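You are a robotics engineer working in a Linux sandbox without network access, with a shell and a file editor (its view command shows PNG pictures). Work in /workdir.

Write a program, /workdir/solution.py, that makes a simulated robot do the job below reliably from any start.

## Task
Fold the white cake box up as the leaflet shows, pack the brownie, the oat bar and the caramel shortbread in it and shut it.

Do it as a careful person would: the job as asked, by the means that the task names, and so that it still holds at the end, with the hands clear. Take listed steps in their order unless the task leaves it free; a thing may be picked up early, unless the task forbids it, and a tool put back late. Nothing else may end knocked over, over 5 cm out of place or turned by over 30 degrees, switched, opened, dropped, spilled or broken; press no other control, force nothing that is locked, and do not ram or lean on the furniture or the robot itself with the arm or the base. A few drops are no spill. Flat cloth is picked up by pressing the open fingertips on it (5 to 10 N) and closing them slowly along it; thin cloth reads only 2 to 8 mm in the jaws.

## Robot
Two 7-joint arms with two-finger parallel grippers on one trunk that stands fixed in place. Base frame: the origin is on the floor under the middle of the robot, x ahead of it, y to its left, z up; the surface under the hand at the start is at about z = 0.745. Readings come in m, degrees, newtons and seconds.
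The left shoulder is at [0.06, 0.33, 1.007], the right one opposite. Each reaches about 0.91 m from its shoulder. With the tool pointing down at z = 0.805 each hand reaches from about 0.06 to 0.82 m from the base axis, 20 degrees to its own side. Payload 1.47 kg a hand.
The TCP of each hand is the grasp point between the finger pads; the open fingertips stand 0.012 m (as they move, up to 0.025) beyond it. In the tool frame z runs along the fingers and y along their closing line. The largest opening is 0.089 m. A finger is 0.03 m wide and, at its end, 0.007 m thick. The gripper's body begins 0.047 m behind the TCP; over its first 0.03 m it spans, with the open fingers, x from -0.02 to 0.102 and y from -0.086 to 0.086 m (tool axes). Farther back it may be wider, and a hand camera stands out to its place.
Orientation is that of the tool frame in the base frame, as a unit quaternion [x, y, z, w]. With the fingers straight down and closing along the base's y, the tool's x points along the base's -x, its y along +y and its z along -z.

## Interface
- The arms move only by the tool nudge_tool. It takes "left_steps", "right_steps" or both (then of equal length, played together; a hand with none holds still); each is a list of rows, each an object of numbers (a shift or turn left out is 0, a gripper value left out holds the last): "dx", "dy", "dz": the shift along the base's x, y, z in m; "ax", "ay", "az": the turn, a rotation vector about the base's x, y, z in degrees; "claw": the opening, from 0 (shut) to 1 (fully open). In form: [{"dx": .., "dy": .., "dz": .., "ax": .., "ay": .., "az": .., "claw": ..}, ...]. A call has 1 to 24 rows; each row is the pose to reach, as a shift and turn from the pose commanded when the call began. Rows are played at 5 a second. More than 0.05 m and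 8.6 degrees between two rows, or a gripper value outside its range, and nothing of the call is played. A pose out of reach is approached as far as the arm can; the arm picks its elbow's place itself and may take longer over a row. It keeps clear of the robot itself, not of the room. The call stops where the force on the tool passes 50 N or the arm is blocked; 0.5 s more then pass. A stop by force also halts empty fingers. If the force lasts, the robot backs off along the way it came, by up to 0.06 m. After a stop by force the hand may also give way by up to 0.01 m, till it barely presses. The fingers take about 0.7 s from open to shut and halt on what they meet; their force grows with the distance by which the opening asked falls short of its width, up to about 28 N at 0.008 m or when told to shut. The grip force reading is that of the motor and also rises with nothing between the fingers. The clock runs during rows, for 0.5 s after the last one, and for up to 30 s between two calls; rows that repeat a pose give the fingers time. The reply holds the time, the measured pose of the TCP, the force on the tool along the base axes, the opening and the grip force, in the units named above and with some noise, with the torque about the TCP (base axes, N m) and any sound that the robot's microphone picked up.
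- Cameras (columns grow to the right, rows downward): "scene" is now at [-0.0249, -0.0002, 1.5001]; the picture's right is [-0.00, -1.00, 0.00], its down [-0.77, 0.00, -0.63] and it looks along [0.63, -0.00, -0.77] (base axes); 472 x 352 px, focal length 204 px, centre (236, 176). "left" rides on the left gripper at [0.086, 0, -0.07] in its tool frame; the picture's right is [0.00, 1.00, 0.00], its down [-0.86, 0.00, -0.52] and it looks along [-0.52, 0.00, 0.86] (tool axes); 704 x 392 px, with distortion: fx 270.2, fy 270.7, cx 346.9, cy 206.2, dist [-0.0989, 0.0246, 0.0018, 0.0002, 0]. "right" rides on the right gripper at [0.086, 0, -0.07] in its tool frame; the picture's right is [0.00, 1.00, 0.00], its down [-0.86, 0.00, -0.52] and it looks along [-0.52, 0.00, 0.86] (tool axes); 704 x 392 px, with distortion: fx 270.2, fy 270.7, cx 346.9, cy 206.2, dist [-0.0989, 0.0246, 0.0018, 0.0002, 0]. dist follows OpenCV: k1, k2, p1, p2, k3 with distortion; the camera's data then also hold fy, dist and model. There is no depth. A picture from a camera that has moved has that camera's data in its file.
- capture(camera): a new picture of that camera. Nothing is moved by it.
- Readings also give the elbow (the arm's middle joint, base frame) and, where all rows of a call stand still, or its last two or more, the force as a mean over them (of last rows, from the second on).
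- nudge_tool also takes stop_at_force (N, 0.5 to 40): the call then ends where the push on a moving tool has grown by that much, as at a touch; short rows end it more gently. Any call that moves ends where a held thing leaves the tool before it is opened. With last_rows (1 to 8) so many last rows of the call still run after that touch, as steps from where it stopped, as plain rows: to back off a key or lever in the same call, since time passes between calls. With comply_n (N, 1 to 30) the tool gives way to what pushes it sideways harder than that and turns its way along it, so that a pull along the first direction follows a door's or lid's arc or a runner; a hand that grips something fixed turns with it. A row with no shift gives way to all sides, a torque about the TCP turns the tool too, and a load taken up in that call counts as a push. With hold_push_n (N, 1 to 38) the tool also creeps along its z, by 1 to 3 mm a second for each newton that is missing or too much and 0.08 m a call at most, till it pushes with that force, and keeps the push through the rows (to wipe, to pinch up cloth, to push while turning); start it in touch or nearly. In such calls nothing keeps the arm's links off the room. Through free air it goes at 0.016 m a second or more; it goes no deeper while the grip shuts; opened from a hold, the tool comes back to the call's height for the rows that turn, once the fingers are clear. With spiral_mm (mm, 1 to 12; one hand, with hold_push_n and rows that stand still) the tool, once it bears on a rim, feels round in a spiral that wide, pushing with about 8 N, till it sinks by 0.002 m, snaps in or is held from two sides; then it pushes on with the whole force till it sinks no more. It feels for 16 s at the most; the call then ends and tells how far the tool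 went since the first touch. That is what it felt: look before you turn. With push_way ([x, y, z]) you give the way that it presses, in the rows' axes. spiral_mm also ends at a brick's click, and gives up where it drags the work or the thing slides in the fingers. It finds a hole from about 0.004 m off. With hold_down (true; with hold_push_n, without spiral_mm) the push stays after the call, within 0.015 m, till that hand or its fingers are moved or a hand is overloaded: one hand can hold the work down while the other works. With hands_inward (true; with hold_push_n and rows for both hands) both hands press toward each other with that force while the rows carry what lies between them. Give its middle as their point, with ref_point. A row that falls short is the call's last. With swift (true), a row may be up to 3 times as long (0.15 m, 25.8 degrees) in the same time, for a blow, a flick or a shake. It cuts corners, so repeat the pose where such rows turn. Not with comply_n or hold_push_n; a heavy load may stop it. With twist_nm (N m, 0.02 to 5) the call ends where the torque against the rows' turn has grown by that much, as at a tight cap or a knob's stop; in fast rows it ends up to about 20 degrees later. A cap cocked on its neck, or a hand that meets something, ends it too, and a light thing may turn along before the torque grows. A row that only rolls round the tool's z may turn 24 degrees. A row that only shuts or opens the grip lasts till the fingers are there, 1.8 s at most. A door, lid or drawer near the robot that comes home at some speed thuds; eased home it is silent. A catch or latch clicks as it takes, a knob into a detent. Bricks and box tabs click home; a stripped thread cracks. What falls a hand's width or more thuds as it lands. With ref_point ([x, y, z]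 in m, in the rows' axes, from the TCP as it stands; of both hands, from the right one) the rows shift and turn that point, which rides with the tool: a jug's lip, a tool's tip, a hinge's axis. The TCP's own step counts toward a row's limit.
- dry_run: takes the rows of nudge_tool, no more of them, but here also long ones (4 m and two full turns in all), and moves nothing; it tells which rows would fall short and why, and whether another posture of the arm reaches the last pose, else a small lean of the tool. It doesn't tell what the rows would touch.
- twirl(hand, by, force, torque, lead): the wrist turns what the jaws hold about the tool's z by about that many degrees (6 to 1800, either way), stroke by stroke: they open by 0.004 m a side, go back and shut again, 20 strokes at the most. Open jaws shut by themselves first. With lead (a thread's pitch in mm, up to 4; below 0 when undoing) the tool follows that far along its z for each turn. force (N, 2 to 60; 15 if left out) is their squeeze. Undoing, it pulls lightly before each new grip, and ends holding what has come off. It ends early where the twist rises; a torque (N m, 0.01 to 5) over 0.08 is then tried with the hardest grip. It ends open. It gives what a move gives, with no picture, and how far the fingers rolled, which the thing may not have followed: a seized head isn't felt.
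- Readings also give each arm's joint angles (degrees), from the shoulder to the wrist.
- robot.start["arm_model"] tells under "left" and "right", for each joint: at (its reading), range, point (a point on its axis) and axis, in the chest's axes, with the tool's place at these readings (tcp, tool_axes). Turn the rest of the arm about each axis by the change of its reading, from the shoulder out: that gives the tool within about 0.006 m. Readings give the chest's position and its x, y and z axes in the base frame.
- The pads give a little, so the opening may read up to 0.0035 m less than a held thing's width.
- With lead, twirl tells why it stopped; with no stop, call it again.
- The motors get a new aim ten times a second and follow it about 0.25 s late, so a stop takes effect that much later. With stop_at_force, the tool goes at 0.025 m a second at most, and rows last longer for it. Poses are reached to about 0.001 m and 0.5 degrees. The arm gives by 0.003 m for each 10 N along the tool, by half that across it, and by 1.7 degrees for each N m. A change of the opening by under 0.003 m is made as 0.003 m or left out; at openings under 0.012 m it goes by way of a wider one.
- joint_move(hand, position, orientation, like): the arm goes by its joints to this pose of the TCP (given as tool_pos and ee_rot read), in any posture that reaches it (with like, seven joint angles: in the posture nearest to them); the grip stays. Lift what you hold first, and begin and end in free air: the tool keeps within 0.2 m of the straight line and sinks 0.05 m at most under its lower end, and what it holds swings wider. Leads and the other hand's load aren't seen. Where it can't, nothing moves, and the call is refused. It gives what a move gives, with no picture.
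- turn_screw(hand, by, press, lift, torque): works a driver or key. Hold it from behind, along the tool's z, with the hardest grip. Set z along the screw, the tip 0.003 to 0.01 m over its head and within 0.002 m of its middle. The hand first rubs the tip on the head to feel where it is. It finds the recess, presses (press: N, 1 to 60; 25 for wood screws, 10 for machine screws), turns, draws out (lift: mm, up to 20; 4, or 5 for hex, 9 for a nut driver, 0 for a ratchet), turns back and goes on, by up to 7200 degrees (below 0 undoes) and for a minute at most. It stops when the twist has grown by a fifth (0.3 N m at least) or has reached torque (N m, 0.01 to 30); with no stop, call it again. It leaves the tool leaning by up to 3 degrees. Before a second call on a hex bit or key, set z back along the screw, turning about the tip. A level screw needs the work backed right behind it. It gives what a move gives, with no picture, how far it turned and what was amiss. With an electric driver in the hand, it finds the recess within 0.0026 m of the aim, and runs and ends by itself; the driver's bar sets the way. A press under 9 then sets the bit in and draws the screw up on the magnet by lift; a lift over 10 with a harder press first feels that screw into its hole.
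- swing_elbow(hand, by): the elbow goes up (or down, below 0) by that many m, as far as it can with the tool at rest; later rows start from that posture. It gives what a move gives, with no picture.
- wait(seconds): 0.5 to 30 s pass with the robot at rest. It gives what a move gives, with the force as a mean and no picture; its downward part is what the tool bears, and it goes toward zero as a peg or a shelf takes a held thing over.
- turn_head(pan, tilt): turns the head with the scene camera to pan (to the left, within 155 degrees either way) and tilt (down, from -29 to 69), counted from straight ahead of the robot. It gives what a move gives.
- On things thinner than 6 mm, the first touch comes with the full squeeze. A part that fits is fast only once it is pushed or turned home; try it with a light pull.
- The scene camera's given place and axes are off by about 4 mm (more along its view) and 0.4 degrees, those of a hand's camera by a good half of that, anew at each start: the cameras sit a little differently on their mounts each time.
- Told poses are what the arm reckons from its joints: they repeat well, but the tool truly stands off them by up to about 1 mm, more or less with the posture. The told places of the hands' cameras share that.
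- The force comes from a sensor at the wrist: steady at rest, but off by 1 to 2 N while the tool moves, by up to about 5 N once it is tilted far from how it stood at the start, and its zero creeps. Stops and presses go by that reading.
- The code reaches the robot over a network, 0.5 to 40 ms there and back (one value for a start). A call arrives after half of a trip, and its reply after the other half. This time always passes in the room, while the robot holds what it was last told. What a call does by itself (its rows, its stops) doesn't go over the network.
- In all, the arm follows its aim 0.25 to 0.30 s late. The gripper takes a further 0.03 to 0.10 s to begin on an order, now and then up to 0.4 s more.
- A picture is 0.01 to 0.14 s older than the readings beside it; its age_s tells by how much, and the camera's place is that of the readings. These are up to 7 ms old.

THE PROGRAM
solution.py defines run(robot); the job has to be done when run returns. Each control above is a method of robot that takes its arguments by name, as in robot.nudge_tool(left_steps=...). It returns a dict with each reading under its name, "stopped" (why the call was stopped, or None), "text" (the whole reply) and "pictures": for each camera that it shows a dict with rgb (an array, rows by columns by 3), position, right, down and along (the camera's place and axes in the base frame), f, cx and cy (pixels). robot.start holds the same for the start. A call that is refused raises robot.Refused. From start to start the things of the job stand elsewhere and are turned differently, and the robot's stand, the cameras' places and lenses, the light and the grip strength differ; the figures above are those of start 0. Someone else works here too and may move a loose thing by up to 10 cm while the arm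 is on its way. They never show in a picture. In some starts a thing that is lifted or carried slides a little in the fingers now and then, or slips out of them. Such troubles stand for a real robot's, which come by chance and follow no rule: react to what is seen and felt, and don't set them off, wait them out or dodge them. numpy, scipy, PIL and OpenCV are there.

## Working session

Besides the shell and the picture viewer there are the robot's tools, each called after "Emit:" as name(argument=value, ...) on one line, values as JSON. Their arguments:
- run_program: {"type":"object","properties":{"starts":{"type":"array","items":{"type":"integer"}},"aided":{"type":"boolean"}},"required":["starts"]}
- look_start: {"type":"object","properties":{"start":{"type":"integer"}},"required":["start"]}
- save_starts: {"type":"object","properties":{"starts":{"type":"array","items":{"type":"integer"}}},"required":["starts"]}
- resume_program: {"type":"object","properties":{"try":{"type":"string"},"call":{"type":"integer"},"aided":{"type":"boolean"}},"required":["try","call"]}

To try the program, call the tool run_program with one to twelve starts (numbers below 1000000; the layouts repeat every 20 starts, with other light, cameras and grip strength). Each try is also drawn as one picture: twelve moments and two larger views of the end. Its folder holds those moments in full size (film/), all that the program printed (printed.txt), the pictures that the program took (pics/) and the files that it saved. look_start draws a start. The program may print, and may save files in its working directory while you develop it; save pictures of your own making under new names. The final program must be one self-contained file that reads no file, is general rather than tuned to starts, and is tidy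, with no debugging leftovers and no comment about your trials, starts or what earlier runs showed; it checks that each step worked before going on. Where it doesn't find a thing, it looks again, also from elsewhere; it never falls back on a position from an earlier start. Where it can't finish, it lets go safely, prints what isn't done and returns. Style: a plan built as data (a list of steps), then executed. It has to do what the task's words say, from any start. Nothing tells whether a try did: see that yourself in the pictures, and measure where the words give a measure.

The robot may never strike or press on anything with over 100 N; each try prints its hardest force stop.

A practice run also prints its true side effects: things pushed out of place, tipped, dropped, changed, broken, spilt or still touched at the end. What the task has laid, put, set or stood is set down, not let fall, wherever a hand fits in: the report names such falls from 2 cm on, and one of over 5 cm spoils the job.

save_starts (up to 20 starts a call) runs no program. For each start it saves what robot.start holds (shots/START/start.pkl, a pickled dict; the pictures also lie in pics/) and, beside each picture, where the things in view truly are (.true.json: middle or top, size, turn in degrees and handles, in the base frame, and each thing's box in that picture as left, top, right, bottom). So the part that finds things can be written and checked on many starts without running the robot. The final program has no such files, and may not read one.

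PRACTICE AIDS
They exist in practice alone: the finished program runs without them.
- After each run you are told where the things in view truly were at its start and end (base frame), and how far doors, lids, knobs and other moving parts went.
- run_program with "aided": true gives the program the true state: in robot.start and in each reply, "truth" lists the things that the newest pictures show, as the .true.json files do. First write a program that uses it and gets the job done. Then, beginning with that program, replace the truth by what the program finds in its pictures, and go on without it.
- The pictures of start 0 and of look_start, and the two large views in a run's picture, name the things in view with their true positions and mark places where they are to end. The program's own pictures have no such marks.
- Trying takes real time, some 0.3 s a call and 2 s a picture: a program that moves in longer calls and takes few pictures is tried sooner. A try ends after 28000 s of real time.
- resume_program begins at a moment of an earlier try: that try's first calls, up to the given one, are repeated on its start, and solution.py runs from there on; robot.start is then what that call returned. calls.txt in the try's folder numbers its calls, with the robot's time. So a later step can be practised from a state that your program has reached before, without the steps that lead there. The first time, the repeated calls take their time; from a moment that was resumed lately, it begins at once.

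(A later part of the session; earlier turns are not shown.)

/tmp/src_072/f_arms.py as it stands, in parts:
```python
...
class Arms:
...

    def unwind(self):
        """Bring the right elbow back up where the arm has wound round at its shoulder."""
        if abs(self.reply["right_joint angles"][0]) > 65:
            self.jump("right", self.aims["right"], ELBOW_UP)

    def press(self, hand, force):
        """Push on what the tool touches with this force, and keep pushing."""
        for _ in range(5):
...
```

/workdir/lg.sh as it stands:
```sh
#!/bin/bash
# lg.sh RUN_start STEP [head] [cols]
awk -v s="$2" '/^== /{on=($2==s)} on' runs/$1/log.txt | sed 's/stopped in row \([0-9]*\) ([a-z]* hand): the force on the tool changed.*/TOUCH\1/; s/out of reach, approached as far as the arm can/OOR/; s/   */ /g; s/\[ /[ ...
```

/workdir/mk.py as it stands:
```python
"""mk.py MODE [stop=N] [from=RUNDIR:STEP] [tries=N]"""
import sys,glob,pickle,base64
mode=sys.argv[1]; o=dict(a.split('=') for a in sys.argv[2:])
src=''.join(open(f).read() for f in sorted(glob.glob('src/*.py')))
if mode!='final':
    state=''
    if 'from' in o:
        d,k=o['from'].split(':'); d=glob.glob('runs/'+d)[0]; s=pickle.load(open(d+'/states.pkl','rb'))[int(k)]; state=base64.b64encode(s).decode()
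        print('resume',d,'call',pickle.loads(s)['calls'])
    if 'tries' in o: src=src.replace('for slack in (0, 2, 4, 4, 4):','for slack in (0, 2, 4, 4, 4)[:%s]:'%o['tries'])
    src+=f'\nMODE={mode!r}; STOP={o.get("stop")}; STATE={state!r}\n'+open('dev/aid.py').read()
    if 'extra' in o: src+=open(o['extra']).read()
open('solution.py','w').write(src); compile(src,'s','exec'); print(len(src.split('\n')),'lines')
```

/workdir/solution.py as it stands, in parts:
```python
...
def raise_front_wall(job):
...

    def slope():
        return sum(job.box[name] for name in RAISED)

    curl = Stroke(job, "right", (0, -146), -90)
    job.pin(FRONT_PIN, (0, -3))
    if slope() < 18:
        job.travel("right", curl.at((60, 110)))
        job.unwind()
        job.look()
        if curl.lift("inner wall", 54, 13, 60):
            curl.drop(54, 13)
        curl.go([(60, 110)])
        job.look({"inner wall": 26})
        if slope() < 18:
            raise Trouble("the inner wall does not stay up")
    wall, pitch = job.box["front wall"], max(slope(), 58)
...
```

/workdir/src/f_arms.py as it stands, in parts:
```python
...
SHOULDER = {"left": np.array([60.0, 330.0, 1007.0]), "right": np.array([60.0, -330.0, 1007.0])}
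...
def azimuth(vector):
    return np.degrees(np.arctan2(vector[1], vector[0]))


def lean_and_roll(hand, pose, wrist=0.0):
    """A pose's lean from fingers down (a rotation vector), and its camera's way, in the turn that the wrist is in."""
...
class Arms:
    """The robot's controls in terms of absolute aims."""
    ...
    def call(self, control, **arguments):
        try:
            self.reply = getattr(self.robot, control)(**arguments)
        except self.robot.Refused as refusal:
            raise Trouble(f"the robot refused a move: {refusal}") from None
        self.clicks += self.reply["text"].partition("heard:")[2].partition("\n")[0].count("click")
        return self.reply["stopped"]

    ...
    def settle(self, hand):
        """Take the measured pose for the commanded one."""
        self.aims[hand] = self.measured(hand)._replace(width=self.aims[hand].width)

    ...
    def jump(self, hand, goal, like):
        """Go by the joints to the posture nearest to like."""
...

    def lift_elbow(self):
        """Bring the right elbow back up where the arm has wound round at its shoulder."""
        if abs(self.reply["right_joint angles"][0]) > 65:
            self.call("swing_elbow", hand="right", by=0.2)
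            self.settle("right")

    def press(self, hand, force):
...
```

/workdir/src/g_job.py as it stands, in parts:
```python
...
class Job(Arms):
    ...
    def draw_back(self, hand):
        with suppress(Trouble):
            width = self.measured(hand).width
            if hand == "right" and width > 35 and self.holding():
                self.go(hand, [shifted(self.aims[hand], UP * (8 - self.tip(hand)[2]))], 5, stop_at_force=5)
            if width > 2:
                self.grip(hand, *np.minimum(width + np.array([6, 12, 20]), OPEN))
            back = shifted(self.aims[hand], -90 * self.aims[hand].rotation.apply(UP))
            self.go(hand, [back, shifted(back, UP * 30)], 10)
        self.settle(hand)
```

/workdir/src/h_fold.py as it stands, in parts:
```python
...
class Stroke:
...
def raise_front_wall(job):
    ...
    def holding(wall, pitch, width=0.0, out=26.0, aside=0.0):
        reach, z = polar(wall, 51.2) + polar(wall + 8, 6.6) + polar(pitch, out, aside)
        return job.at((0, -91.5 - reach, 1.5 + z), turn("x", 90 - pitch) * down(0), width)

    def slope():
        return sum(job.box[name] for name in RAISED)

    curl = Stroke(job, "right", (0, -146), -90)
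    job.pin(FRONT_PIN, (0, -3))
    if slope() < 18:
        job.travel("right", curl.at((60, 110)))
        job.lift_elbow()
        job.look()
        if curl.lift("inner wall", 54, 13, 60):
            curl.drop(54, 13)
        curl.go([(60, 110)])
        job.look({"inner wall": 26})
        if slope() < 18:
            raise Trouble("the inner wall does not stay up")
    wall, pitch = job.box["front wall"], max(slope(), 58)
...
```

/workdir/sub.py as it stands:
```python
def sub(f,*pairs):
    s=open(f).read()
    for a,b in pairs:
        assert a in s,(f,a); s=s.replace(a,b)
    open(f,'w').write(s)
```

```bash
cd /workdir && ./lg.sh 074_start104 7 60 200
```

```text
== 7 roll the front wall over the ears (after call 179)
 180 293s L [0.2 58.3 7.3] F[-0.2 2.4 25. ] j2/67 nS=86 nBE=-41 nFE=85 FW=42 WT=5 IW=26 fS=86 fBE=-37 fFE=84 |[0 -1 1] t0
 look [486.4 151. -0.1] err [0.6 0.9 -0.1] 0.82 0.3s
 184 297s R [35.1 -228.1 115.4] F[-0.2 -0. 0.5] w59.6/0 j18/-12 |[0 -1 1] t0
 185 299s R [34.9 -193.4 55.6] F[0.4 0.2 0.8] w59.9/0 j20/-16 |[0 -1 1] t0
 186 301s R [34.3 -152.3 65.1] F[-0.5 -0.4 0.7] w59.6/0 j24/-10 FW=61 IW=28 fFE=86 |[0 -1 1] t0
 187 302s R [34.7 -138.3 69.2] F[0.2 -0.6 0.9] w59.6/0 j25/-7 nFE=87 FW=70 WT=6 fS=85 fFE=87 |[0 -1 1] t0
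 188 303s R [34.9 -124. 71.1] F[0. -1. 0.7] w59.6/0 j26/-5 nFE=88 FW=78 IW=29 fFE=88 |[0 -1 1] t0
 189 305s R [34.5 -109.9 71. ] F[0.2 -1.1 0.6] w59.6/0 j27/-4 nFE=89 FW=87 WT=7 IW=30 fFE=89 |[0 -1 1] t0
 190 306s R [34.4 -95.3 67.9] F[0. -1.5 0.9] w59.9/0 j28/-2 FW=90 WT=11 IW=38 fFE=90 |[0 -1 1] t0
 191 307s R [34.6 -84.1 54.5] F[-0.7 -1.6 4.7] w60.8/1 j29/-3 WT=18 IW=60 |[0 -1 1] t0
 193 309s R [34.6 -76.9 42.9] F[-0.5 -0.6 5. ] w59.6/2 j31/-4 IW=85 |[0 -1 1] t0
 194 310s R [34.6 -75.2 38.1] F[-0.3 -0.1 3.9] w52.1/2 j34/3 WT=16 IW=98 |[0 -1 1] t0
 195 311s R [33.6 -75.2 34.6] F[-0.2 0.1 3.1] w42.8/1 j41/14 IW=106 |[0 -1 1] t0
 196 312s R [34. -76.4 31.9] F[-1.2 -1.6 1.8] w34.7/2 j47/24 IW=117 |[0 -1 1] t0
 197 313s R [34. -78.5 29.4] F[-1.5 -1.9 2.8] w29.7/4 j51/31 WT=17 IW=124 |[0 -1 1] t0
 198 314s R [34.1 -81.2 28.2] F[-2.4 -2.9 6.4] w24.9/24 j53/34 WT=22 IW=128 |[0 -1 1] t0
 199 316s R [34.2 -82. 25.1] F[-4.5 -2.8 7.2] w22.7/7 j53/34 WT=29 IW=126 fS=87 |[0 -1 1] t0
 200 317s R [34.2 -84.5 23.7] F[-4.2 -1.7 7.8] w17.9/12 j53/34 WT=38 IW=125 |[0 -1 1] t0
 201 318s R [34.6 -87.5 21.3] F[-3.3 -2. 6.2] w12.3/10 j53/34 nS=87 WT=52 IW=123 |[0 -1 1] t0
 202 320s R [34.4 -88.8 20.3] F[-2.4 -2.3 4.6] w9.2/28 j53/34 WT=58 IW=122 |[0 -1 1] t0
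 203 322s R [36.7 -86.2 14.4] F[-1.3 2.5 2.3] w16.5/1 j45/29 WT=49 fS=88 |[0 -1 1] t0
 204 323s R [36.8 -88.8 13.2] F[-3.2 -0. 1.3] w9.2/28 j45/29 WT=58 |[0 -1 1] t0
 205 324s R [36.9 -88.7 13.1] F[-3. -0.1 1.4] w9.2/28 j45/29 |[0 -1 1] t0
 206 326s L [-0.5 57.9 107.2] F[0.3 -0.7 0.2] j2/78 IW=120 |[1 -1 2] t0
 207 329s L [-55.3 -81.9 79.3] F[0.6 -0.2 -0.4] j16/84 WT=59 |[1 -1 2] t0
 208 331s L [-55.2 -82.3 59.3] F[0.7 -0.3 0.1] j17/78 |[1 -1 2] t0
 209 332s L [-55.9 -81.3 55.3] F[0.6 -0.6 4.9] j17/74 |[1 -1 2] t0
 210 333s L [-55.8 -81.4 54.8] F[-0.5 -0.2 13. ] j17/73 |[1 -1 2] t0
 211 334s L [-55.9 -81.4 54.8] F[0.6 -0.1 14.1] j17/72 |[1 -1 2] t0
 212 335s L [-55.9 -81.4 54.7] F[-0.5 -0.8 22. ] j16/69 |[1 -1 2] t0
 213 335s L [-55.8 -81.4 54.6] F[-1.5 1. 24.6] j16/68 IW=120 |[1 -1 2] t0
 214 336s L [-55.8 -81.4 54.5] F[-0.8 1. 34. ] j15/64 WT=60 |[1 -1 2] t0
 215 338s R [38.1 -88.5 12.9] F[1.8 0.1 0.3] w9.2/28 j45/29 IW=119 |[1 -1 2] t0
 216 339s R [38.2 -88.5 12.9] F[2. 0.5 0.4] w9.2/13 j45/29 nS=89 WT=76 IW=104 |[1 -1 2] t0
 217 340s R [38. -88.5 12.9] F[1.4 0.5 0.5] w9.5/4 j45/29 WT=82 IW=98 fS=89 |[1 -1 2] t0 heard: click, click
 218 342s L [-56.7 -79.8 91.2] F[0.7 -0.3 0.2] j16/87 FW=90 |[0 -1 2] t0
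 219 344s L [-50.9 90.2 109.4] F[0.6 -0.3 0. ] j5/62 |[0 -1 2] t0
 220 346s R [38.1 -88.3 14.5] F[-0.4 0.1 0.7] w40.3/0 j45/29 WT=81 |[0 -1 1] t0
 221 347s R [37.8 -88. 114.6] F[-0.2 0.5 0.1] w40.3/0 j44/31 |[0 -1 1] t0
 look [486.5 149.3 0.3] err [0.1 -0.2 -0.1] 0.96 FW=89.5-2.2 WT=80.8-0.8 IW=98.3+1.7 0.3s
!!!! END 8
```

```bash
cd /workdir; python3 mk.py vision from=072_start107:6 stop=8 tries=1
```

```text
resume runs/072_start107 call 141
1641 lines
```

Emit:
resume_program(try="072_start107", call=141, aided=true)

```text
start 107: the program ran to its end; ended at 278 s after 31 calls; force stops 1, the hardest at 50 N; side effects: none; picture: runs/075_start107/film.png
truly, at the start (base frame, m): white cake box middle [0.448, 0.197, 0.746], turned -15.0 degrees; brownie middle [0.566, -0.061, 0.765], turned -164.0 degrees; white cake box inside top [0.448, 0.198, 0.748], turned -15.0 degrees; oat bar middle [0.585, -0.149, 0.764], turned -171.0 degrees; caramel shortbread middle [0.604, -0.237, 0.764], turned -166.0 degrees; white cake box back wall middle [0.479, 0.31, 0.746], turned to -0.0 degrees (shut 90.0, open 0.0); white cake box right side middle [0.556, 0.167, 0.746], turned to 0.0 degrees (shut 90.0, open 0.0); white cake box left side middle [0.34, 0.226, 0.746], turned to 0.0 degrees (shut 90.0, open 0.0); white cake box right back ear middle [0.587, 0.279, 0.746], turned to 0.0 degrees (shut 90.0, open 0.0); white cake box left back ear middle [0.371, 0.339, 0.746], turned to 0.0 degrees (shut 90.0, open 0.0); white cake box front wall middle [0.417, 0.084, 0.746], turned to -0.0 degrees (shut 90.0, open 0.0); white cake box lid middle [0.509, 0.418, 0.746], turned to 0.0 degrees (shut 90.0, open 0.0); white cake box wall top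 middle [0.409, 0.056, 0.746], turned to -0.0 degrees (shut 90.0, open 0.0); white cake box right front ear middle [0.525, 0.054, 0.746], turned to -0.0 degrees (shut 90.0, open 0.0); white cake box left front ear middle [0.309, 0.113, 0.746], turned to -0.0 degrees (shut 90.0, open 0.0); serving slate middle [0.585, -0.149, 0.749], turned -168.0 degrees
truly, at the end (base frame, m): white cake box middle [0.409, 0.216, 0.746], turned -2.0 degrees; brownie middle [0.566, -0.061, 0.765], turned -164.0 degrees; white cake box inside top [0.409, 0.217, 0.748], turned -2.0 degrees; oat bar middle [0.585, -0.149, 0.764], turned -171.0 degrees; caramel shortbread middle [0.604, -0.237, 0.764], turned -166.0 degrees; white cake box inner wall middle [0.404, 0.056, 0.791], turned to 23.6 degrees (shut 90.0, open 0.0); white cake box wall top middle [0.404, 0.075, 0.77], turned to 3.6 degrees (shut 90.0, open 0.0); white cake box front wall middle [0.405, 0.101, 0.757], turned to 24.7 degrees (shut 90.0, open 0.0); white cake box right front ear middle [0.465, 0.122, 0.774], turned to 84.3 degrees (shut 90.0, open 0.0); white cake box left front ear middle [0.347, 0.127, 0.774], turned to 84.5 degrees (shut 90.0, open 0.0); white cake box back wall middle [0.414, 0.333, 0.747], turned to 0.1 degrees (shut 90.0, open 0.0); white cake box left side middle [0.322, 0.219, 0.772], turned to 86.8 degrees (shut 90.0, open 0.0); white cake box right side middle [0.497, 0.212, 0.772], turned to 86.9 degrees (shut 90.0, open 0.0); white cake box left back ear middle [0.307, 0.329, 0.771], turned to -39.8 degrees (shut 90.0, open 0.0); white cake box right back ear middle [0.519, 0.323, 0.771], turned to -37.6 degrees (shut 90.0, open 0.0); white cake box lid middle [0.418, 0.445, 0.747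], turned to -0.1 degrees (shut 90.0, open 0.0)
truly, parts that move: white cake box back wall turns from 90 (shut) to 0 (open) degrees: -0 at the start, -0 to 0.5 on the way, 0.1 at the end; white cake box right side turns from 90 (shut) to 0 (open) degrees: 0 at the start, 0 to 160.8 on the way, 86.9 at the end; white cake box left side turns from 90 (shut) to 0 (open) degrees: 0 at the start, 0 to 161.3 on the way, 86.8 at the end; white cake box right back ear turns from 90 (shut) to 0 (open) degrees: 0 at the start, -76.9 to 0.1 on the way, -37.6 at the end; white cake box left back ear turns from 90 (shut) to 0 (open) degrees: 0 at the start, -78.6 to 0.2 on the way, -39.8 at the end; white cake box front wall turns from 90 (shut) to 0 (open) degrees: -0 at the start, -0.1 to 55.2 on the way, 24.7 at the end; white cake box lid turns from 90 (shut) to 0 (open) degrees: 0 at the start, -0.4 to 0 on the way, -0.1 at the end; white cake box wall top turns from 90 (shut) to 0 (open) degrees: -0 at the start, -0 to 15.7 on the way, 3.6 at the end
raise the front wall: a pose is out of reach
FAILED 6 raise the front wall
```

```bash
cd /workdir && ./lg.sh 075_start107 6 60 260; ./lg.sh 075_start107 7 12 200
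```

```text
== 6 raise the front wall (after call 141)
 look [410.9 179.9 -2. ] err [0. -1.2 -0.1] 0.90 0.2s
 145 240s R [-0.3 -220.6 109.6] F[-0.5 0.1 -0.2] w0.0/16 j122/109 fS=88 nS=87 fBE=-38 nBE=-40 WT=1 fFE=84 nFE=85 |[0 1 1] t0
 146 241s R [-0.7 -220.7 109.4] F[-0.3 -0.5 -0.7] w0.0/17 j120/117 |[0 1 1] t0 right hand OOR: row 1
 look [410.6 180. -2.2] err [-0.2 -0.9 -0.2] 0.89 0.2s
 150 243s R [-0.2 -221.2 19.5] F[-0.4 -0.3 -0.4] w0.0/17 j99/105 |[0 1 1] t0
 151 244s R [0.1 -221.5 5.1] F[-0.4 -0.5 -0.5] w0.0/18 j96/103 |[0 1 1] t0
 152 246s R [2.4 -216.4 0.3] F[-2.4 -6.7 12.1] w0.0/17 j95/103 |[0 1 1] t0
 153 247s L [0.5 59.5 7.4] F[0.5 7.7 23. ] w0.0/16 j-0/59 R [2.6 -212.9 0.2] F[-2.7 -8.2 13.4] w0.0/16 j95/104 |[0 1 1] t0
 154 249s R [2.7 -212.9 0.2] F[-1.5 -11.7 9.9] w0.0/15 j95/104 |[0 1 1] t0
 155 250s R [2.7 -212.8 0.2] F[0.1 -12.2 5.4] w0.0/16 j95/104 |[0 1 1] t0
 156 251s R [2.7 -212.8 0.2] F[0.8 -11.5 3. ] w0.0/16 j95/104 |[0 1 1] t0
 157 252s R [2.7 -212.8 0.2] F[0.7 -13.1 3.4] w0.0/16 j95/104 |[0 1 1] t0
 158 255s R [1.3 -178.5 47.4] F[-0.6 -4. 0.9] w0.0/16 j100/111 FW=7 WT=16 IW=50 |[0 1 1] t0
 159 257s L [0.4 59.4 7.4] F[-0.5 1.9 23.5] w0.0/16 j-0/59 R [-0.1 -219.9 42.1] F[-0.5 -0.1 -0.9] w0.0/17 j102/108 FW=0 WT=3 IW=22 |[0 1 1] t0
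 160 258s R [-0.1 -220.8 109.3] F[-0.1 -0.1 -1. ] w0.0/17 j119/119 |[0 1 1] t0
 look [410.6 179.6 -2.2] err [-0. -1.1 -0.1] 0.90 IW=21.7+4.5 1.2s
 164 263s R [0. -225.2 97. ] F[-0.2 0.3 -0.4] w45.6/0 j153/-18 |[0 1 1] t0
 165 266s R [-0.2 -162.4 25.3] F[-1.6 0.3 0.8] w2.7/19 j166/-9 FW=1 WT=11 IW=44 |[0 1 1] t0
 166 269s R [1.4 -117.5 76.2] F[-4.6 -1. -2.4] w3.2/18 j175/94 FW=55 WT=10 fFE=86 IW=36 right hand OOR: row 12 (row 12: joint 1 at its end (1 is at the shoulder); short by 0.007 m and 0.0 degrees)
!!!! raise the front wall: a pose is out of reach
 167 271s R [1.5 -117.9 75. ] F[-0.3 -1.4 -1. ] w23.6/1 j175/94 FW=50 WT=9 IW=34
 168 272s R [3.3 -117.2 82.2] F[0.3 -1.7 -0.3] w23.6/1 j175/93 right hand OOR: row 1 (row 1: joint 1 at its end (1 is at the shoulder); short by 0.004 m and 0.0 degrees)
 169 272s R [2.9 -116.4 84.4] F[-0. -1.7 -1. ] w23.6/1 j175/94 right hand OOR: row 1 (row 1: joint 1 at its end (1 is at the shoulder); short by 0.005 m and 0.0 degrees)
 170 275s L [-8.4 88.5 110.8] F[0.7 -0.9 0. ] w0.0/18 j-5/68 FW=25 WT=4 fFE=84 IW=24 |[-3 36 1] t0
 171 277s R [3. -116.2 86.6] F[-0.4 -0.4 -0.7] w42.8/0 j175/94 |[-3 36 1] t0
 172 278s R [4.6 -116. 91. ] F[-0.3 -0.5 -0.6] w42.8/0 j176/94 |[-3 36 1] t0 right hand OOR: row 1 (row 1: joint 1 at its end (1 is at the shoulder); short by 0.005 m and 0.0 degrees)
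!!!! FAILED 6 raise the front wall
```

```bash
cd /workdir && python3 - <<'E'
from sub import sub
sub('src/f_arms.py',
('''    def lift_elbow(self):
        """Bring the right elbow back up where the arm has wound round at its shoulder."""
        if abs(self.reply["right_joint angles"][0]) > 65:
            self.call("swing_elbow", hand="right", by=0.2)
            self.settle("right")
''','''    def unwind(self):
        """Turn the right arm's first joint back toward the hand where it has wound round."""
        pose = self.aims["right"]
        way = azimuth(pose.position - SHOULDER["right"])
        if abs(self.reply["right_joint angles"][0] - way) > 42:
            self.jump("right", pose, [way, 8, 0, 118, 0, 50, way - lean_and_roll("right", pose)[1]])
'''))
for f in 'h_fold','i_pack','k_plan': sub(f'src/{f}.py',('job.lift_elbow()','job.unwind()'))
E
python3 mk.py vision from=072_start107:6 stop=8 tries=1
```

```text
resume runs/072_start107 call 141
1642 lines
```

Emit:
resume_program(try="072_start107", call=141, aided=true)

```text
start 107: the program ran to its end; ended at 325 s after 61 calls; force stops 0; side effects: none; picture: runs/076_start107/film.png
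truly, at the start (base frame, m): white cake box middle [0.448, 0.197, 0.746], turned -15.0 degrees; brownie middle [0.566, -0.061, 0.765], turned -164.0 degrees; white cake box inside top [0.448, 0.198, 0.748], turned -15.0 degrees; oat bar middle [0.585, -0.149, 0.764], turned -171.0 degrees; caramel shortbread middle [0.604, -0.237, 0.764], turned -166.0 degrees; white cake box back wall middle [0.479, 0.31, 0.746], turned to -0.0 degrees (shut 90.0, open 0.0); white cake box right side middle [0.556, 0.167, 0.746], turned to 0.0 degrees (shut 90.0, open 0.0); white cake box left side middle [0.34, 0.226, 0.746], turned to 0.0 degrees (shut 90.0, open 0.0); white cake box right back ear middle [0.587, 0.279, 0.746], turned to 0.0 degrees (shut 90.0, open 0.0); white cake box left back ear middle [0.371, 0.339, 0.746], turned to 0.0 degrees (shut 90.0, open 0.0); white cake box front wall middle [0.417, 0.084, 0.746], turned to -0.0 degrees (shut 90.0, open 0.0); white cake box lid middle [0.509, 0.418, 0.746], turned to 0.0 degrees (shut 90.0, open 0.0); white cake box wall top middle [0.409, 0.056, 0.746], turned to -0.0 degrees (shut 90.0, open 0.0); white cake box right front ear middle [0.525, 0.054, 0.746], turned to -0.0 degrees (shut 90.0, open 0.0); white cake box left front ear middle [0.309, 0.113, 0.746], turned to -0.0 degrees (shut 90.0, open 0.0); serving slate middle [0.585, -0.149, 0.749], turned -168.0 degrees
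truly, at the end (base frame, m): white cake box middle [0.412, 0.179, 0.746], turned -2.0 degrees; brownie middle [0.566, -0.061, 0.765], turned -164.0 degrees; white cake box inside top [0.412, 0.181, 0.748], turned -2.0 degrees; oat bar middle [0.585, -0.149, 0.764], turned -171.0 degrees; caramel shortbread middle [0.604, -0.237, 0.764], turned -166.0 degrees; white cake box wall top middle [0.409, 0.091, 0.798], turned to 80.4 degrees (shut 90.0, open 0.0); white cake box right front ear middle [0.467, 0.089, 0.773], turned to 89.6 degrees (shut 90.0, open 0.0); white cake box left back ear middle [0.311, 0.293, 0.772], turned to -39.7 degrees (shut 90.0, open 0.0); white cake box inner wall middle [0.409, 0.095, 0.773], turned to 98.7 degrees (shut 90.0, open 0.0); white cake box front wall middle [0.409, 0.088, 0.772], turned to 89.5 degrees (shut 90.0, open 0.0); white cake box back wall middle [0.417, 0.297, 0.746], turned to 0.0 degrees (shut 90.0, open 0.0); white cake box left side middle [0.325, 0.183, 0.772], turned to 88.9 degrees (shut 90.0, open 0.0); white cake box right side middle [0.499, 0.176, 0.772], turned to 88.9 degrees (shut 90.0, open 0.0); white cake box left front ear middle [0.351, 0.093, 0.773], turned to 89.6 degrees (shut 90.0, open 0.0); white cake box left lid wing middle [0.319, 0.416, 0.747], turned to 0.1 degrees (shut 90.0, open 0.0); white cake box lid middle [0.421, 0.408, 0.746], turned to -0.0 degrees (shut 90.0, open 0.0)
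truly, parts that move: white cake box back wall turns from 90 (shut) to 0 (open) degrees: -0 at the start, -0.9 to 0.4 on the way, 0 at the end; white cake box right side turns from 90 (shut) to 0 (open) degrees: 0 at the start, 0 to 88.9 on the way, 88.9 at the end; white cake box left side turns from 90 (shut) to 0 (open) degrees: 0 at the start, 0 to 88.9 on the way, 88.9 at the end; white cake box right back ear turns from 90 (shut) to 0 (open) degrees: 0 at the start, -37.6 to 0 on the way, -37.5 at the end; white cake box left back ear turns from 90 (shut) to 0 (open) degrees: 0 at the start, -39.8 to 0 on the way, -39.7 at the end; white cake box front wall turns from 90 (shut) to 0 (open) degrees: -0 at the start, -0 to 90.6 on the way, 89.5 at the end; white cake box lid turns from 90 (shut) to 0 (open) degrees: 0 at the start, -0.4 to 0.2 on the way, -0 at the end; white cake box wall top turns from 90 (shut) to 0 (open) degrees: -0 at the start, -0 to 81.8 on the way, 80.4 at the end
END 8
```

```bash
cd /workdir && ./lg.sh 076_start107 6 60 260; ./lg.sh 076_start107 7 14 200
```

```text
== 6 raise the front wall (after call 141)
 look [410.8 179.9 -2.1] err [-0. -1.2 -0.1] 0.90 0.3s
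 145 240s R [-0.7 -220.2 110.1] F[-0.6 -0.5 -0.6] w0.0/17 j122/109 fS=88 nS=87 fBE=-38 nBE=-40 WT=1 fFE=84 nFE=85 |[0 1 1] t0
 146 243s R [-0.2 -221.5 109.8] F[-0.6 -0.2 -0.6] w0.0/16 j42/130 |[0 1 1] t0
 look [410.6 180.2 -2.1] err [-0.2 -0.5 -0.1] 0.90 0.2s
 150 244s R [-0.5 -221.1 19.9] F[-0.5 -0.4 -0.3] w0.0/17 j42/129 |[0 1 1] t0
 151 245s R [-0.6 -221.4 5. ] F[-0.4 -0.3 -0.5] w0.0/17 j39/130 |[0 1 1] t0
 152 248s R [1.5 -214.6 0.2] F[-0.7 -5.4 8.6] w0.0/16 j40/132 |[0 1 1] t0
 153 249s L [0.4 59.3 7.4] F[0.6 7.5 22.5] w0.0/16 j-0/59 R [1.4 -212.8 0. ] F[-2. -10.1 12.6] w0.0/16 j40/132 |[0 1 1] t0
 154 250s R [1.5 -212.8 0. ] F[-1.3 -12.5 10. ] w0.0/16 j40/132 |[0 1 1] t0
 155 251s R [1.5 -212.8 0. ] F[0.3 -11. 5.6] w0.0/16 j40/132 |[0 1 1] t0
 156 252s R [1.5 -212.7 0.1] F[0.7 -12. 4. ] w0.0/16 j40/132 |[0 1 1] t0
 157 255s R [0.2 -180. 47.4] F[0.3 -4.2 1.1] w0.0/16 j42/135 FW=7 WT=18 IW=46 |[0 1 1] t0
 158 258s L [0.4 59.3 7.4] F[-0.7 1.6 24. ] w0.0/16 j-0/59 R [0. -220.3 41.8] F[-0.7 -0.3 -0.5] w0.0/17 j39/130 FW=-0 WT=5 IW=19 |[0 1 1] t0
 159 259s R [0.1 -221.4 110.3] F[-0.1 -0.5 -0.3] w0.0/17 j39/131 |[0 1 1] t0
 look [410.5 179.7 -2.2] err [-0.1 -1.1 -0.1] 0.90 IW=19.3+6.4 1.3s
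 163 263s R [-0.1 -225.4 96.9] F[-0.1 -0.2 -0.4] w46.4/0 j39/-14 |[0 1 1] t0
 164 267s R [-0.1 -162.3 25.6] F[0.9 2. 1. ] w3.2/19 j42/-27 FW=1 WT=14 IW=41 |[0 1 1] t0
 165 272s R [-0.2 -129.3 65.5] F[-1. 1.8 0.2] w3.2/19 j69/51 fS=87 FW=40 IW=46
 166 275s R [-0.4 -156.2 122. ] F[-0.2 -0.3 -0.7] w29.9/0 j58/32 FW=38 WT=6 IW=22
 167 278s R [0.1 -161.5 129.8] F[-0.2 -0.5 -0.6] w0.0/18 j63/134
 look [410.7 178.8 -2.2] err [0.1 -1.7 0. ] 0.85 FW=37.6+0.4 WT=6.3-2.8 IW=22.5+4.0 0.3s
== 7 roll the front wall over the ears (after call 170)
 171 279s L [0.7 60.2 7.3] F[-1.6 3.4 26.5] w0.0/16 j-0/59 |[0 1 1] t0
 172 280s L [0.6 60.2 7.3] F[1. 1.6 22.8] w0.0/16 j-0/58 |[0 1 1] t0
 look [410.8 178.8 -2.2] err [0.2 -1.6 0. ] 0.84 0.3s
 176 283s R [34.8 -233.8 112.3] F[-0.4 -0.5 -0.1] w60.0/0 j50/-9 |[0 1 1] t0
 177 285s R [34.8 -199.2 51.1] F[-0.1 -0.2 -0.4] w60.0/0 j51/-20 |[0 1 1] t0
 178 290s R [35.1 -90.7 60.7] F[-0. -2.2 2.3] w60.0/0 j56/-6 fS=86 nS=86 FW=90 WT=16 fFE=90 nFE=90 IW=40 |[0 1 1] t0
 179 291s R [35.2 -85.5 53.3] F[-0.5 -2.2 3.9] w60.4/2 j56/-7 WT=21 IW=50 |[0 1 1] t0
 180 297s R [34.7 -84.1 22.1] F[-0.2 4.1 4.3] w15.6/16 j75/35 fS=87 nS=87 WT=42 IW=124 |[0 1 1] t0
 181 299s R [34.9 -87. 19.8] F[-0. 1.1 2.1] w9.2/18 j74/34 WT=57 IW=122 |[0 1 1] t0
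 182 301s R [36.7 -86.3 13.9] F[-1.5 2.3 1.5] w16.8/2 j64/29 WT=50 |[0 1 1] t0
 183 302s R [36.4 -87.3 12.5] F[-0.1 2.7 -0.2] w9.2/22 j64/29 fS=88 nS=88 WT=58 IW=121 |[0 1 1] t0
 184 303s R [36.5 -88.7 12.5] F[-2.9 0.3 -0.3] w9.2/22 j64/29
 185 305s L [-0.7 57.9 107.9] F[0.7 -0.8 -0.6] w0.0/18 j-2/72 WT=59 IW=120 |[1 0 2] t0
```

```bash
cd /workdir && cat > dev/x_roll.py <<'E'

_go = Arms.go
COUNT = [0]
def go(self, hand, way, step=35.0, **o):
    if o.get("stop_at_force") == 22:
        COUNT[0] += 1
        if COUNT[0] <= 2:
            _go(self, hand, way[:(1, 9)[COUNT[0] - 1]], step, **o); return True
    return _go(self, hand, way, step, **o)
Arms.go = go
E
python3 mk.py vision from=076_start107:7 stop=8 extra=dev/x_roll.py
```

```text
resume runs/076_start107 call 170
1652 lines
```

Emit:
resume_program(try="076_start107", call=170, aided=true)

```text
start 107: the program ran to its end; ended at 385 s after 77 calls; force stops 0; side effects: none; picture: runs/077_start107/film.png
truly, at the start (base frame, m): white cake box middle [0.448, 0.197, 0.746], turned -15.0 degrees; brownie middle [0.566, -0.061, 0.765], turned -164.0 degrees; white cake box inside top [0.448, 0.198, 0.748], turned -15.0 degrees; oat bar middle [0.585, -0.149, 0.764], turned -171.0 degrees; caramel shortbread middle [0.604, -0.237, 0.764], turned -166.0 degrees; white cake box back wall middle [0.479, 0.31, 0.746], turned to -0.0 degrees (shut 90.0, open 0.0); white cake box right side middle [0.556, 0.167, 0.746], turned to 0.0 degrees (shut 90.0, open 0.0); white cake box left side middle [0.34, 0.226, 0.746], turned to 0.0 degrees (shut 90.0, open 0.0); white cake box right back ear middle [0.587, 0.279, 0.746], turned to 0.0 degrees (shut 90.0, open 0.0); white cake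 box left back ear middle [0.371, 0.339, 0.746], turned to 0.0 degrees (shut 90.0, open 0.0); white cake box front wall middle [0.417, 0.084, 0.746], turned to -0.0 degrees (shut 90.0, open 0.0); white cake box lid middle [0.509, 0.418, 0.746], turned to 0.0 degrees (shut 90.0, open 0.0); white cake box wall top middle [0.409, 0.056, 0.746], turned to -0.0 degrees (shut 90.0, open 0.0); white cake box right front ear middle [0.525, 0.054, 0.746], turned to -0.0 degrees (shut 90.0, open 0.0); white cake box left front ear middle [0.309, 0.113, 0.746], turned to -0.0 degrees (shut 90.0, open 0.0); serving slate middle [0.585, -0.149, 0.749], turned -168.0 degrees
truly, at the end (base frame, m): white cake box middle [0.409, 0.181, 0.746], turned -2.0 degrees; brownie middle [0.566, -0.061, 0.765], turned -164.0 degrees; white cake box inside top [0.409, 0.183, 0.748], turned -2.0 degrees; oat bar middle [0.585, -0.149, 0.764], turned -171.0 degrees; caramel shortbread middle [0.604, -0.237, 0.764], turned -166.0 degrees; white cake box wall top middle [0.405, 0.093, 0.798], turned to 78.5 degrees (shut 90.0, open 0.0); white cake box right front ear middle [0.463, 0.091, 0.773], turned to 89.6 degrees (shut 90.0, open 0.0); white cake box left back ear middle [0.308, 0.296, 0.772], turned to -39.7 degrees (shut 90.0, open 0.0); white cake box inner wall middle [0.405, 0.097, 0.774], turned to 100.5 degrees (shut 90.0, open 0.0); white cake box front wall middle [0.405, 0.09, 0.772], turned to 89.6 degrees (shut 90.0, open 0.0); white cake box back wall middle [0.413, 0.299, 0.747], turned to 0.0 degrees (shut 90.0, open 0.0); white cake box left side middle [0.322, 0.185, 0.772], turned to 88.8 degrees (shut 90.0, open 0.0); white cake box right side middle [0.496, 0.178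, 0.772], turned to 88.8 degrees (shut 90.0, open 0.0); white cake box left front ear middle [0.347, 0.095, 0.773], turned to 89.6 degrees (shut 90.0, open 0.0); white cake box right back ear middle [0.517, 0.288, 0.772], turned to -37.5 degrees (shut 90.0, open 0.0); white cake box left lid wing middle [0.316, 0.418, 0.747], turned to 0.1 degrees (shut 90.0, open 0.0)
truly, parts that move: white cake box back wall turns from 90 (shut) to 0 (open) degrees: -0 at the start, -1 to 0.4 on the way, 0 at the end; white cake box right side turns from 90 (shut) to 0 (open) degrees: 0 at the start, 0 to 88.8 on the way, 88.8 at the end; white cake box left side turns from 90 (shut) to 0 (open) degrees: 0 at the start, 0 to 88.8 on the way, 88.8 at the end; white cake box right back ear turns from 90 (shut) to 0 (open) degrees: 0 at the start, -37.6 to 0 on the way, -37.5 at the end; white cake box left back ear turns from 90 (shut) to 0 (open) degrees: 0 at the start, -39.8 to 0 on the way, -39.7 at the end; white cake box front wall turns from 90 (shut) to 0 (open) degrees: -0 at the start, -0 to 90.6 on the way, 89.6 at the end; white cake box lid turns from 90 (shut) to 0 (open) degrees: 0 at the start, -0.4 to 0.2 on the way, -0 at the end; white cake box wall top turns from 90 (shut) to 0 (open) degrees: -0 at the start, -0 to 80 on the way, 78.5 at the end
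roll the front wall over the ears: the inner wall jams
roll the front wall over the ears: the inner wall jams
END 8
```

```bash
cd /workdir && ./lg.sh 077_start107 7 90 170 | grep -v " L \["
```

```text
== 7 roll the front wall over the ears (after call 170)
 look [410.9 179. -2.1] err [0.3 -1.4 0.1] 0.85 0.3s
 175 282s R [35.1 -234. 112.2] F[-0.6 0.3 -0.4] w60.0/0 j50/-9 |[0 1 1] t0
 176 284s R [34.9 -198.7 51. ] F[-0.1 -0.4 -0.7] w60.0/0 j51/-20 |[0 1 1] t0
 177 289s R [35.3 -90.8 60.5] F[-0.2 -2.3 2.3] w60.0/0 j56/-6 fS=86 FW=90 WT=16 fFE=90 nFE=90 IW=41 |[0 1 1] t0
 178 290s R [35.3 -84.8 54. ] F[-0.7 -2. 3.8] w60.9/1 j55/-7 WT=21 IW=50 |[0 1 1] t0
 179 292s R [35.2 -77.9 41.4] F[-0.5 -1.8 4. ] w59.2/1 j55/-8 WT=25 IW=72 |[0 1 1] t0
!!!! roll the front wall over the ears: the inner wall jams
 180 294s R [34.1 -77.1 18.4] F[-1. 0.1 2.3] w58.5/1 j55/-13 FW=87 WT=20 fFE=89 nFE=89 IW=107 |[0 1 1] t0 TOUCH7
 181 296s R [35.1 -81. 23.2] F[-0.8 -0.1 2.5] w79.6/0 j55/-13 FW=86 WT=18 IW=96 |[0 1 1] t0
 182 298s R [34.5 -126.7 129.4] F[-0.2 -0.2 -0.5] w79.2/0 j56/2 FW=50 WT=10 fFE=84 nFE=85 IW=55 |[0 1 1] t0
 look [411.2 179.7 -2.3] err [0.3 -0.8 -0.2] 0.97 FW=50.0-0.1 WT=9.5-5.1 IW=54.6+4.5 2.7s
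 look [411.4 179.5 -2.3] err [0.4 -0.9 -0.2] 0.98 0.2s
 look [411.2 179.5 -2.3] err [0.2 -1. -0.3] 0.90 0.3s
 198 313s R [34.6 -197.7 123.7] F[-0.1 -0. -0.7] w60.4/0 j51/-4 |[0 1 1] t0
 199 315s R [35.5 -163.1 63. ] F[-0.3 -0.3 -0.3] w60.4/0 j52/-14 |[0 1 1] t0
 200 318s R [35.4 -84.8 52.5] F[-0.3 -0.8 0.5] w60.4/1 j57/-7 nS=85 FW=83 WT=13 fFE=88 nFE=89 IW=73 |[0 1 1] t0
 201 324s R [35. -83.5 24. ] F[-0.8 4.9 6.5] w18.0/18 j74/35 fS=87 nS=87 FW=90 WT=36 fFE=90 nFE=90 IW=126 |[0 1 1] t0
!!!! roll the front wall over the ears: the inner wall jams
 202 326s R [35.3 -83.4 25.7] F[-0. 0.3 1.3] w38.8/1 j74/35 FW=88 WT=30 IW=115 |[0 1 1] t0
 203 329s R [34.3 -89.4 139.6] F[-0.4 -0.5 -0.4] w38.4/0 j76/40 FW=51 WT=17 fFE=85 nFE=85 IW=69 |[0 1 1] t0
 look [408.6 180.4 -2.2] err [0.1 -0.9 -0. ] 0.96 FW=50.7+0.9 WT=17.2-3.6 IW=69.0+0.9 2.9s
 look [408.4 180.2 -2.2] err [-0. -1. -0.1] 0.96 0.3s
 look [408.6 180. -2.2] err [0.1 -1.2 -0.1] 0.88 0.2s
 220 345s R [35.1 -184.3 117.8] F[-0.5 -0. -0.5] w60.4/0 j64/-4 |[-1 1 1] t0
 221 346s R [35.6 -149.3 57.4] F[-0.4 0.3 -0.2] w60.4/0 j66/-15 |[-1 1 1] t0
 222 350s R [34.8 -84.2 51.7] F[-0.9 -0.5 -0.2] w60.4/0 j68/-9 FW=74 WT=20 fFE=88 nFE=88 IW=76 |[-1 1 1] t0
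 223 356s R [35.8 -85.7 21.1] F[-1. 1.3 5.2] w13.6/12 j82/30 fS=88 nS=88 FW=90 WT=46 fFE=90 nFE=90 IW=125 |[-1 1 1] t0
 224 357s R [35.6 -87.5 19.6] F[0. -0.6 2.7] w9.2/15 j82/30 WT=57 IW=122 |[-1 1 1] t0
 225 359s R [37.3 -86.5 14.1] F[-0.4 2.6 1.5] w17.2/1 j71/25 WT=48 IW=123 |[-1 1 1] t0
 226 361s R [37.3 -87.7 13. ] F[-2.6 0.3 -0.3] w9.2/22 j71/26 WT=58 IW=122 |[-1 1 1] t0
 227 362s R [37.5 -88.6 13. ] F[-3.5 -1.7 0.2] w9.2/22 j71/26 |[-1 0 1] t0
 239 376s R [37.8 -88.2 12.7] F[0.9 -0.5 -0.3] w9.2/22 j70/26 IW=118 |[0 1 2] t0
 240 377s R [37.7 -88.1 12.6] F[0.7 0.7 -0.3] w9.5/10 j71/26 WT=80 IW=100 |[-1 1 2] t0 heard: click, click
 243 383s R [38.1 -88. 13.8] F[-0.7 -0.1 -0.1] w39.9/0 j71/26 WT=78
 244 385s R [38.2 -88.3 114.3] F[-0.6 -0.5 -0.6] w39.9/0 j72/30
 look [409.3 180.6 -2.3] err [0.7 -0.8 -0. ] 0.99 FW=89.6-0.8 WT=78.5+1.4 IW=100.5-0.5 0.3s
!!!! END 8
```

```bash
cd /workdir && python3 - <<'E'
from sub import sub
sub('src/g_job.py',('if hand == "right" and width > 35 and self.holding():','if hand == "right" and self.cakes and width > 35 and self.holding():'))
E
python3 mk.py vision
```

```text
1642 lines
```

Emit:
run_program(starts=[200,201,202,203,206,209,210,211,212,213,214,215], aided=true)

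```text
start 200: the program ran to its end; ended at 762 s after 459 calls; force stops 0; side effects: none; picture: runs/078_start200/film.png
truly, at the start (base frame, m): white cake box middle [0.584, 0.096, 0.746], turned 20.0 degrees; brownie middle [0.57, -0.277, 0.765], turned -58.0 degrees; white cake box inside top [0.583, 0.098, 0.748], turned 20.0 degrees; oat bar middle [0.65, -0.235, 0.764], turned -65.0 degrees; caramel shortbread middle [0.73, -0.193, 0.764], turned -60.0 degrees; serving slate middle [0.65, -0.235, 0.749], turned -62.0 degrees; white cake box left side middle [0.478, 0.058, 0.746], turned to 0.0 degrees (shut 90.0, open 0.0); white cake box left back ear middle [0.439, 0.168, 0.746], turned to 0.0 degrees (shut 90.0, open 0.0); white cake box left front ear middle [0.518, -0.053, 0.746], turned to -0.0 degrees (shut 90.0, open 0.0); white cake box inner wall middle [0.643, -0.068, 0.746], turned to 0.0 degrees (shut 90.0, open 0.0); white cake box left lid wing middle [0.409, 0.28, 0.746], turned to 0.0 degrees (shut 90.0, open 0.0); white cake box back wall middle [0.544, 0.206, 0.746], turned to -0.0 degrees (shut 90.0, open 0.0); white cake box wall top middle [0.633, -0.041, 0.746], turned to -0.0 degrees (shut 90.0, open 0.0); white cake box front wall middle [0.624, -0.014, 0.746], turned to -0.0 degrees (shut 90.0, open 0.0); white cake box lid middle [0.506, 0.312, 0.746], turned to 0.0 degrees (shut 90.0, open 0.0); white cake box right side middle [0.689, 0.134, 0.746], turned to 0.0 degrees (shut 90.0, open 0.0)
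truly, at the end (base frame, m): white cake box middle [0.488, 0.149, 0.746], turned 1.0 degrees; white cake box wall top middle [0.49, 0.061, 0.798], turned to 79.5 degrees (shut 90.0, open 0.0); white cake box lid flap middle [0.49, 0.069, 0.776], turned to 87.3 degrees (shut 90.0, open 0.0); white cake box front wall middle [0.49, 0.057, 0.772], turned to 89.5 degrees (shut 90.0, open 0.0); white cake box back wall middle [0.487, 0.242, 0.772], turned to 87.8 degrees (shut 90.0, open 0.0); white cake box inner wall middle [0.49, 0.065, 0.774], turned to 99.5 degrees (shut 90.0, open 0.0); white cake box right front ear middle [0.547, 0.062, 0.772], turned to 89.6 degrees (shut 90.0, open 0.0); white cake box right back ear middle [0.545, 0.239, 0.772], turned to 89.4 degrees (shut 90.0, open 0.0); white cake box lid middle [0.488, 0.156, 0.797], turned to 92.4 degrees (shut 90.0, open 0.0); white cake box left lid wing middle [0.407, 0.152, 0.777], turned to 90.6 degrees (shut 90.0, open 0.0); white cake box right lid wing middle [0.57, 0.154, 0.777], turned to 90.6 degrees (shut 90.0, open 0.0); white cake box right side middle [0.575, 0.15, 0.772], turned to 89.3 degrees (shut 90.0, open 0.0); white cake box left side middle [0.402, 0.148, 0.772], turned to 89.3 degrees (shut 90.0, open 0.0); serving slate middle [0.65, -0.235, 0.749], turned -62.0 degrees; cake box leaflet middle [0.878, 0.213, 0.878], turned -77.0 degrees
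truly, parts that move: white cake box left side turns from 90 (shut) to 0 (open) degrees: 0 at the start, -0.5 to 161.4 on the way, 89.3 at the end; white cake box left back ear turns from 90 (shut) to 0 (open) degrees: 0 at the start, -78.8 to 156.4 on the way, 90 at the end; white cake box left front ear turns from 90 (shut) to 0 (open) degrees: -0 at the start, -78.8 to 157.4 on the way, 89.6 at the end; white cake box inner wall turns from 90 (shut) to 0 (open) degrees: 0 at the start, 0 to 126.1 on the way, 99.5 at the end; white cake box left lid wing turns from 90 (shut) to 0 (open) degrees: 0 at the start, -0.2 to 172 on the way, 90.6 at the end; white cake box back wall turns from 90 (shut) to 0 (open) degrees: -0 at the start, -0.6 to 90.5 on the way, 87.8 at the end; white cake box wall top turns from 90 (shut) to 0 (open) degrees: -0 at the start, -0 to 81.7 on the way, 79.5 at the end; white cake box front wall turns from 90 (shut) to 0 (open) degrees: -0 at the start, -0.1 to 90.6 on the way, 89.5 at the end
END None

start 201: the program ran to its end; ended at 746 s after 467 calls; force stops 0; side effects: none; picture: runs/078_start201/film.png
truly, at the start (base frame, m): white cake box middle [0.571, 0.164, 0.746], turned -14.0 degrees; brownie middle [0.643, -0.114, 0.765], turned 159.0 degrees; white cake box inside top [0.572, 0.166, 0.748], turned -14.0 degrees; oat bar middle [0.605, -0.196, 0.764], turned 152.0 degrees; caramel shortbread middle [0.567, -0.278, 0.764], turned 157.0 degrees; white cake box left side middle [0.463, 0.192, 0.746], turned to 0.0 degrees (shut 90.0, open 0.0); white cake box left back ear middle [0.492, 0.305, 0.746], turned to 0.0 degrees (shut 90.0, open 0.0); white cake box back wall middle [0.601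, 0.278, 0.746], turned to -0.0 degrees (shut 90.0, open 0.0); white cake box left front ear middle [0.434, 0.078, 0.746], turned to -0.0 degrees (shut 90.0, open 0.0); white cake box front wall middle [0.542, 0.051, 0.746], turned to -0.0 degrees (shut 90.0, open 0.0); white cake box wall top middle [0.535, 0.023, 0.746], turned to -0.0 degrees (shut 90.0, open 0.0); white cake box right side middle [0.68, 0.136, 0.746], turned to 0.0 degrees (shut 90.0, open 0.0); white cake box left lid wing middle [0.531, 0.415, 0.746], turned to 0.0 degrees (shut 90.0, open 0.0); white cake box inner wall middle [0.528, -0.005, 0.746], turned to 0.0 degrees (shut 90.0, open 0.0); white cake box right back ear middle [0.709, 0.25, 0.746], turned to 0.0 degrees (shut 90.0, open 0.0); white cake box lid middle [0.628, 0.386, 0.746], turned to 0.0 degrees (shut 90.0, open 0.0)
truly, at the end (base frame, m): white cake box middle [0.487, 0.144, 0.746], turned -1.0 degrees; white cake box wall top middle [0.485, 0.055, 0.798], turned to 78.4 degrees (shut 90.0, open 0.0); white cake box lid flap middle [0.486, 0.063, 0.776], turned to 90.0 degrees (shut 90.0, open 0.0); white cake box front wall middle [0.485, 0.052, 0.772], turned to 89.6 degrees (shut 90.0, open 0.0); white cake box inner wall middle [0.485, 0.059, 0.774], turned to 100.7 degrees (shut 90.0, open 0.0); white cake box back wall middle [0.489, 0.236, 0.772], turned to 90.0 degrees (shut 90.0, open 0.0); white cake box right front ear middle [0.543, 0.054, 0.772], turned to 89.6 degrees (shut 90.0, open 0.0); white cake box right back ear middle [0.547, 0.231, 0.772], turned to 89.6 degrees (shut 90.0, open 0.0); white cake box lid middle [0.487, 0.149, 0.797], turned to 90.1 degrees (shut 90.0, open 0.0); white cake box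 left lid wing middle [0.405, 0.147, 0.777], turned to 90.1 degrees (shut 90.0, open 0.0); white cake box right lid wing middle [0.569, 0.144, 0.777], turned to 90.2 degrees (shut 90.0, open 0.0); white cake box left side middle [0.4, 0.146, 0.772], turned to 89.2 degrees (shut 90.0, open 0.0); white cake box right side middle [0.574, 0.142, 0.772], turned to 89.2 degrees (shut 90.0, open 0.0); serving slate middle [0.605, -0.196, 0.749], turned 155.0 degrees; cake box leaflet middle [0.882, 0.111, 0.878], turned -88.0 degrees
truly, parts that move: white cake box left side turns from 90 (shut) to 0 (open) degrees: 0 at the start, -0.2 to 161.3 on the way, 89.2 at the end; white cake box left back ear turns from 90 (shut) to 0 (open) degrees: 0 at the start, -78.6 to 155.6 on the way, 90 at the end; white cake box back wall turns from 90 (shut) to 0 (open) degrees: -0 at the start, -0.7 to 90.5 on the way, 90 at the end; white cake box left front ear turns from 90 (shut) to 0 (open) degrees: -0 at the start, -78.6 to 156.1 on the way, 89.7 at the end; white cake box front wall turns from 90 (shut) to 0 (open) degrees: -0 at the start, -0.1 to 90.6 on the way, 89.6 at the end; white cake box wall top turns from 90 (shut) to 0 (open) degrees: -0 at the start, -0 to 80.4 on the way, 78.4 at the end; white cake box right side turns from 90 (shut) to 0 (open) degrees: 0 at the start, 0 to 160.7 on the way, 89.2 at the end; white cake box left lid wing turns from 90 (shut) to 0 (open) degrees: 0 at the start, -0.1 to 172 on the way, 90.1 at the end
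END None

start 202: the program ran to its end; ended at 730 s after 455 calls; force stops 0; side effects: none; picture: runs/078_start202/film.png
truly, at the start (base frame, m): white cake box middle [0.518, 0.152, 0.746], turned -1.0 degrees; brownie middle [0.614, -0.191, 0.765], turned 131.0 degrees; white cake box inside top [0.518, 0.153, 0.748], turned -1.0 degrees; oat bar middle [0.542, -0.245, 0.764], turned 124.0 degrees; caramel shortbread middle [0.469, -0.298, 0.764], turned 129.0 degrees; white cake box left side middle [0.406, 0.154, 0.746], turned to 0.0 degrees (shut 90.0, open 0.0); white cake box left front ear middle [0.403, 0.036, 0.746], turned to -0.0 degrees (shut 90.0, open 0.0); serving slate middle [0.542, -0.245, 0.749], turned 127.0 degrees; white cake box front wall middle [0.515, 0.034, 0.746], turned to -0.0 degrees (shut 90.0, open 0.0); white cake box wall top middle [0.515, 0.005, 0.746], turned to -0.0 degrees (shut 90.0, open 0.0); white cake box left back ear middle [0.408, 0.271, 0.746], turned to 0.0 degrees (shut 90.0, open 0.0); white cake box inner wall middle [0.514, -0.023, 0.746], turned to 0.0 degrees (shut 90.0, open 0.0); white cake box back wall middle [0.52, 0.269, 0.746], turned to -0.0 degrees (shut 90.0, open 0.0); white cake box right side middle [0.63, 0.149, 0.746], turned to 0.0 degrees (shut 90.0, open 0.0); white cake box right front ear middle [0.627, 0.032, 0.746], turned to -0.0 degrees (shut 90.0, open 0.0); white cake box left lid wing middle [0.421, 0.386, 0.746], turned to 0.0 degrees (shut 90.0, open 0.0)
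truly, at the end (base frame, m): white cake box middle [0.483, 0.141, 0.746], turned 1.0 degrees; white cake box wall top middle [0.483, 0.053, 0.798], turned to 79.9 degrees (shut 90.0, open 0.0); white cake box lid flap middle [0.483, 0.06, 0.775], turned to 89.9 degrees (shut 90.0, open 0.0); white cake box front wall middle [0.483, 0.049, 0.772], turned to 89.5 degrees (shut 90.0, open 0.0); white cake box inner wall middle [0.483, 0.057, 0.774], turned to 99.1 degrees (shut 90.0, open 0.0); white cake box back wall middle [0.482, 0.233, 0.772], turned to 90.0 degrees (shut 90.0, open 0.0); white cake box right front ear middle [0.541, 0.053, 0.772], turned to 89.6 degrees (shut 90.0, open 0.0); white cake box right back ear middle [0.54, 0.23, 0.772], turned to 89.6 degrees (shut 90.0, open 0.0); white cake box lid middle [0.483, 0.146, 0.797], turned to 90.3 degrees (shut 90.0, open 0.0); white cake box left lid wing middle [0.401, 0.142, 0.777], turned to 90.2 degrees (shut 90.0, open 0.0); white cake box right lid wing middle [0.564, 0.144, 0.777], turned to 90.9 degrees (shut 90.0, open 0.0); white cake box right side middle [0.569, 0.142, 0.772], turned to 89.2 degrees (shut 90.0, open 0.0); white cake box left side middle [0.396, 0.14, 0.772], turned to 89.2 degrees (shut 90.0, open 0.0); serving slate middle [0.542, -0.245, 0.749], turned 127.0 degrees; cake box leaflet middle [0.856, 0.161, 0.878], turned -94.0 degrees
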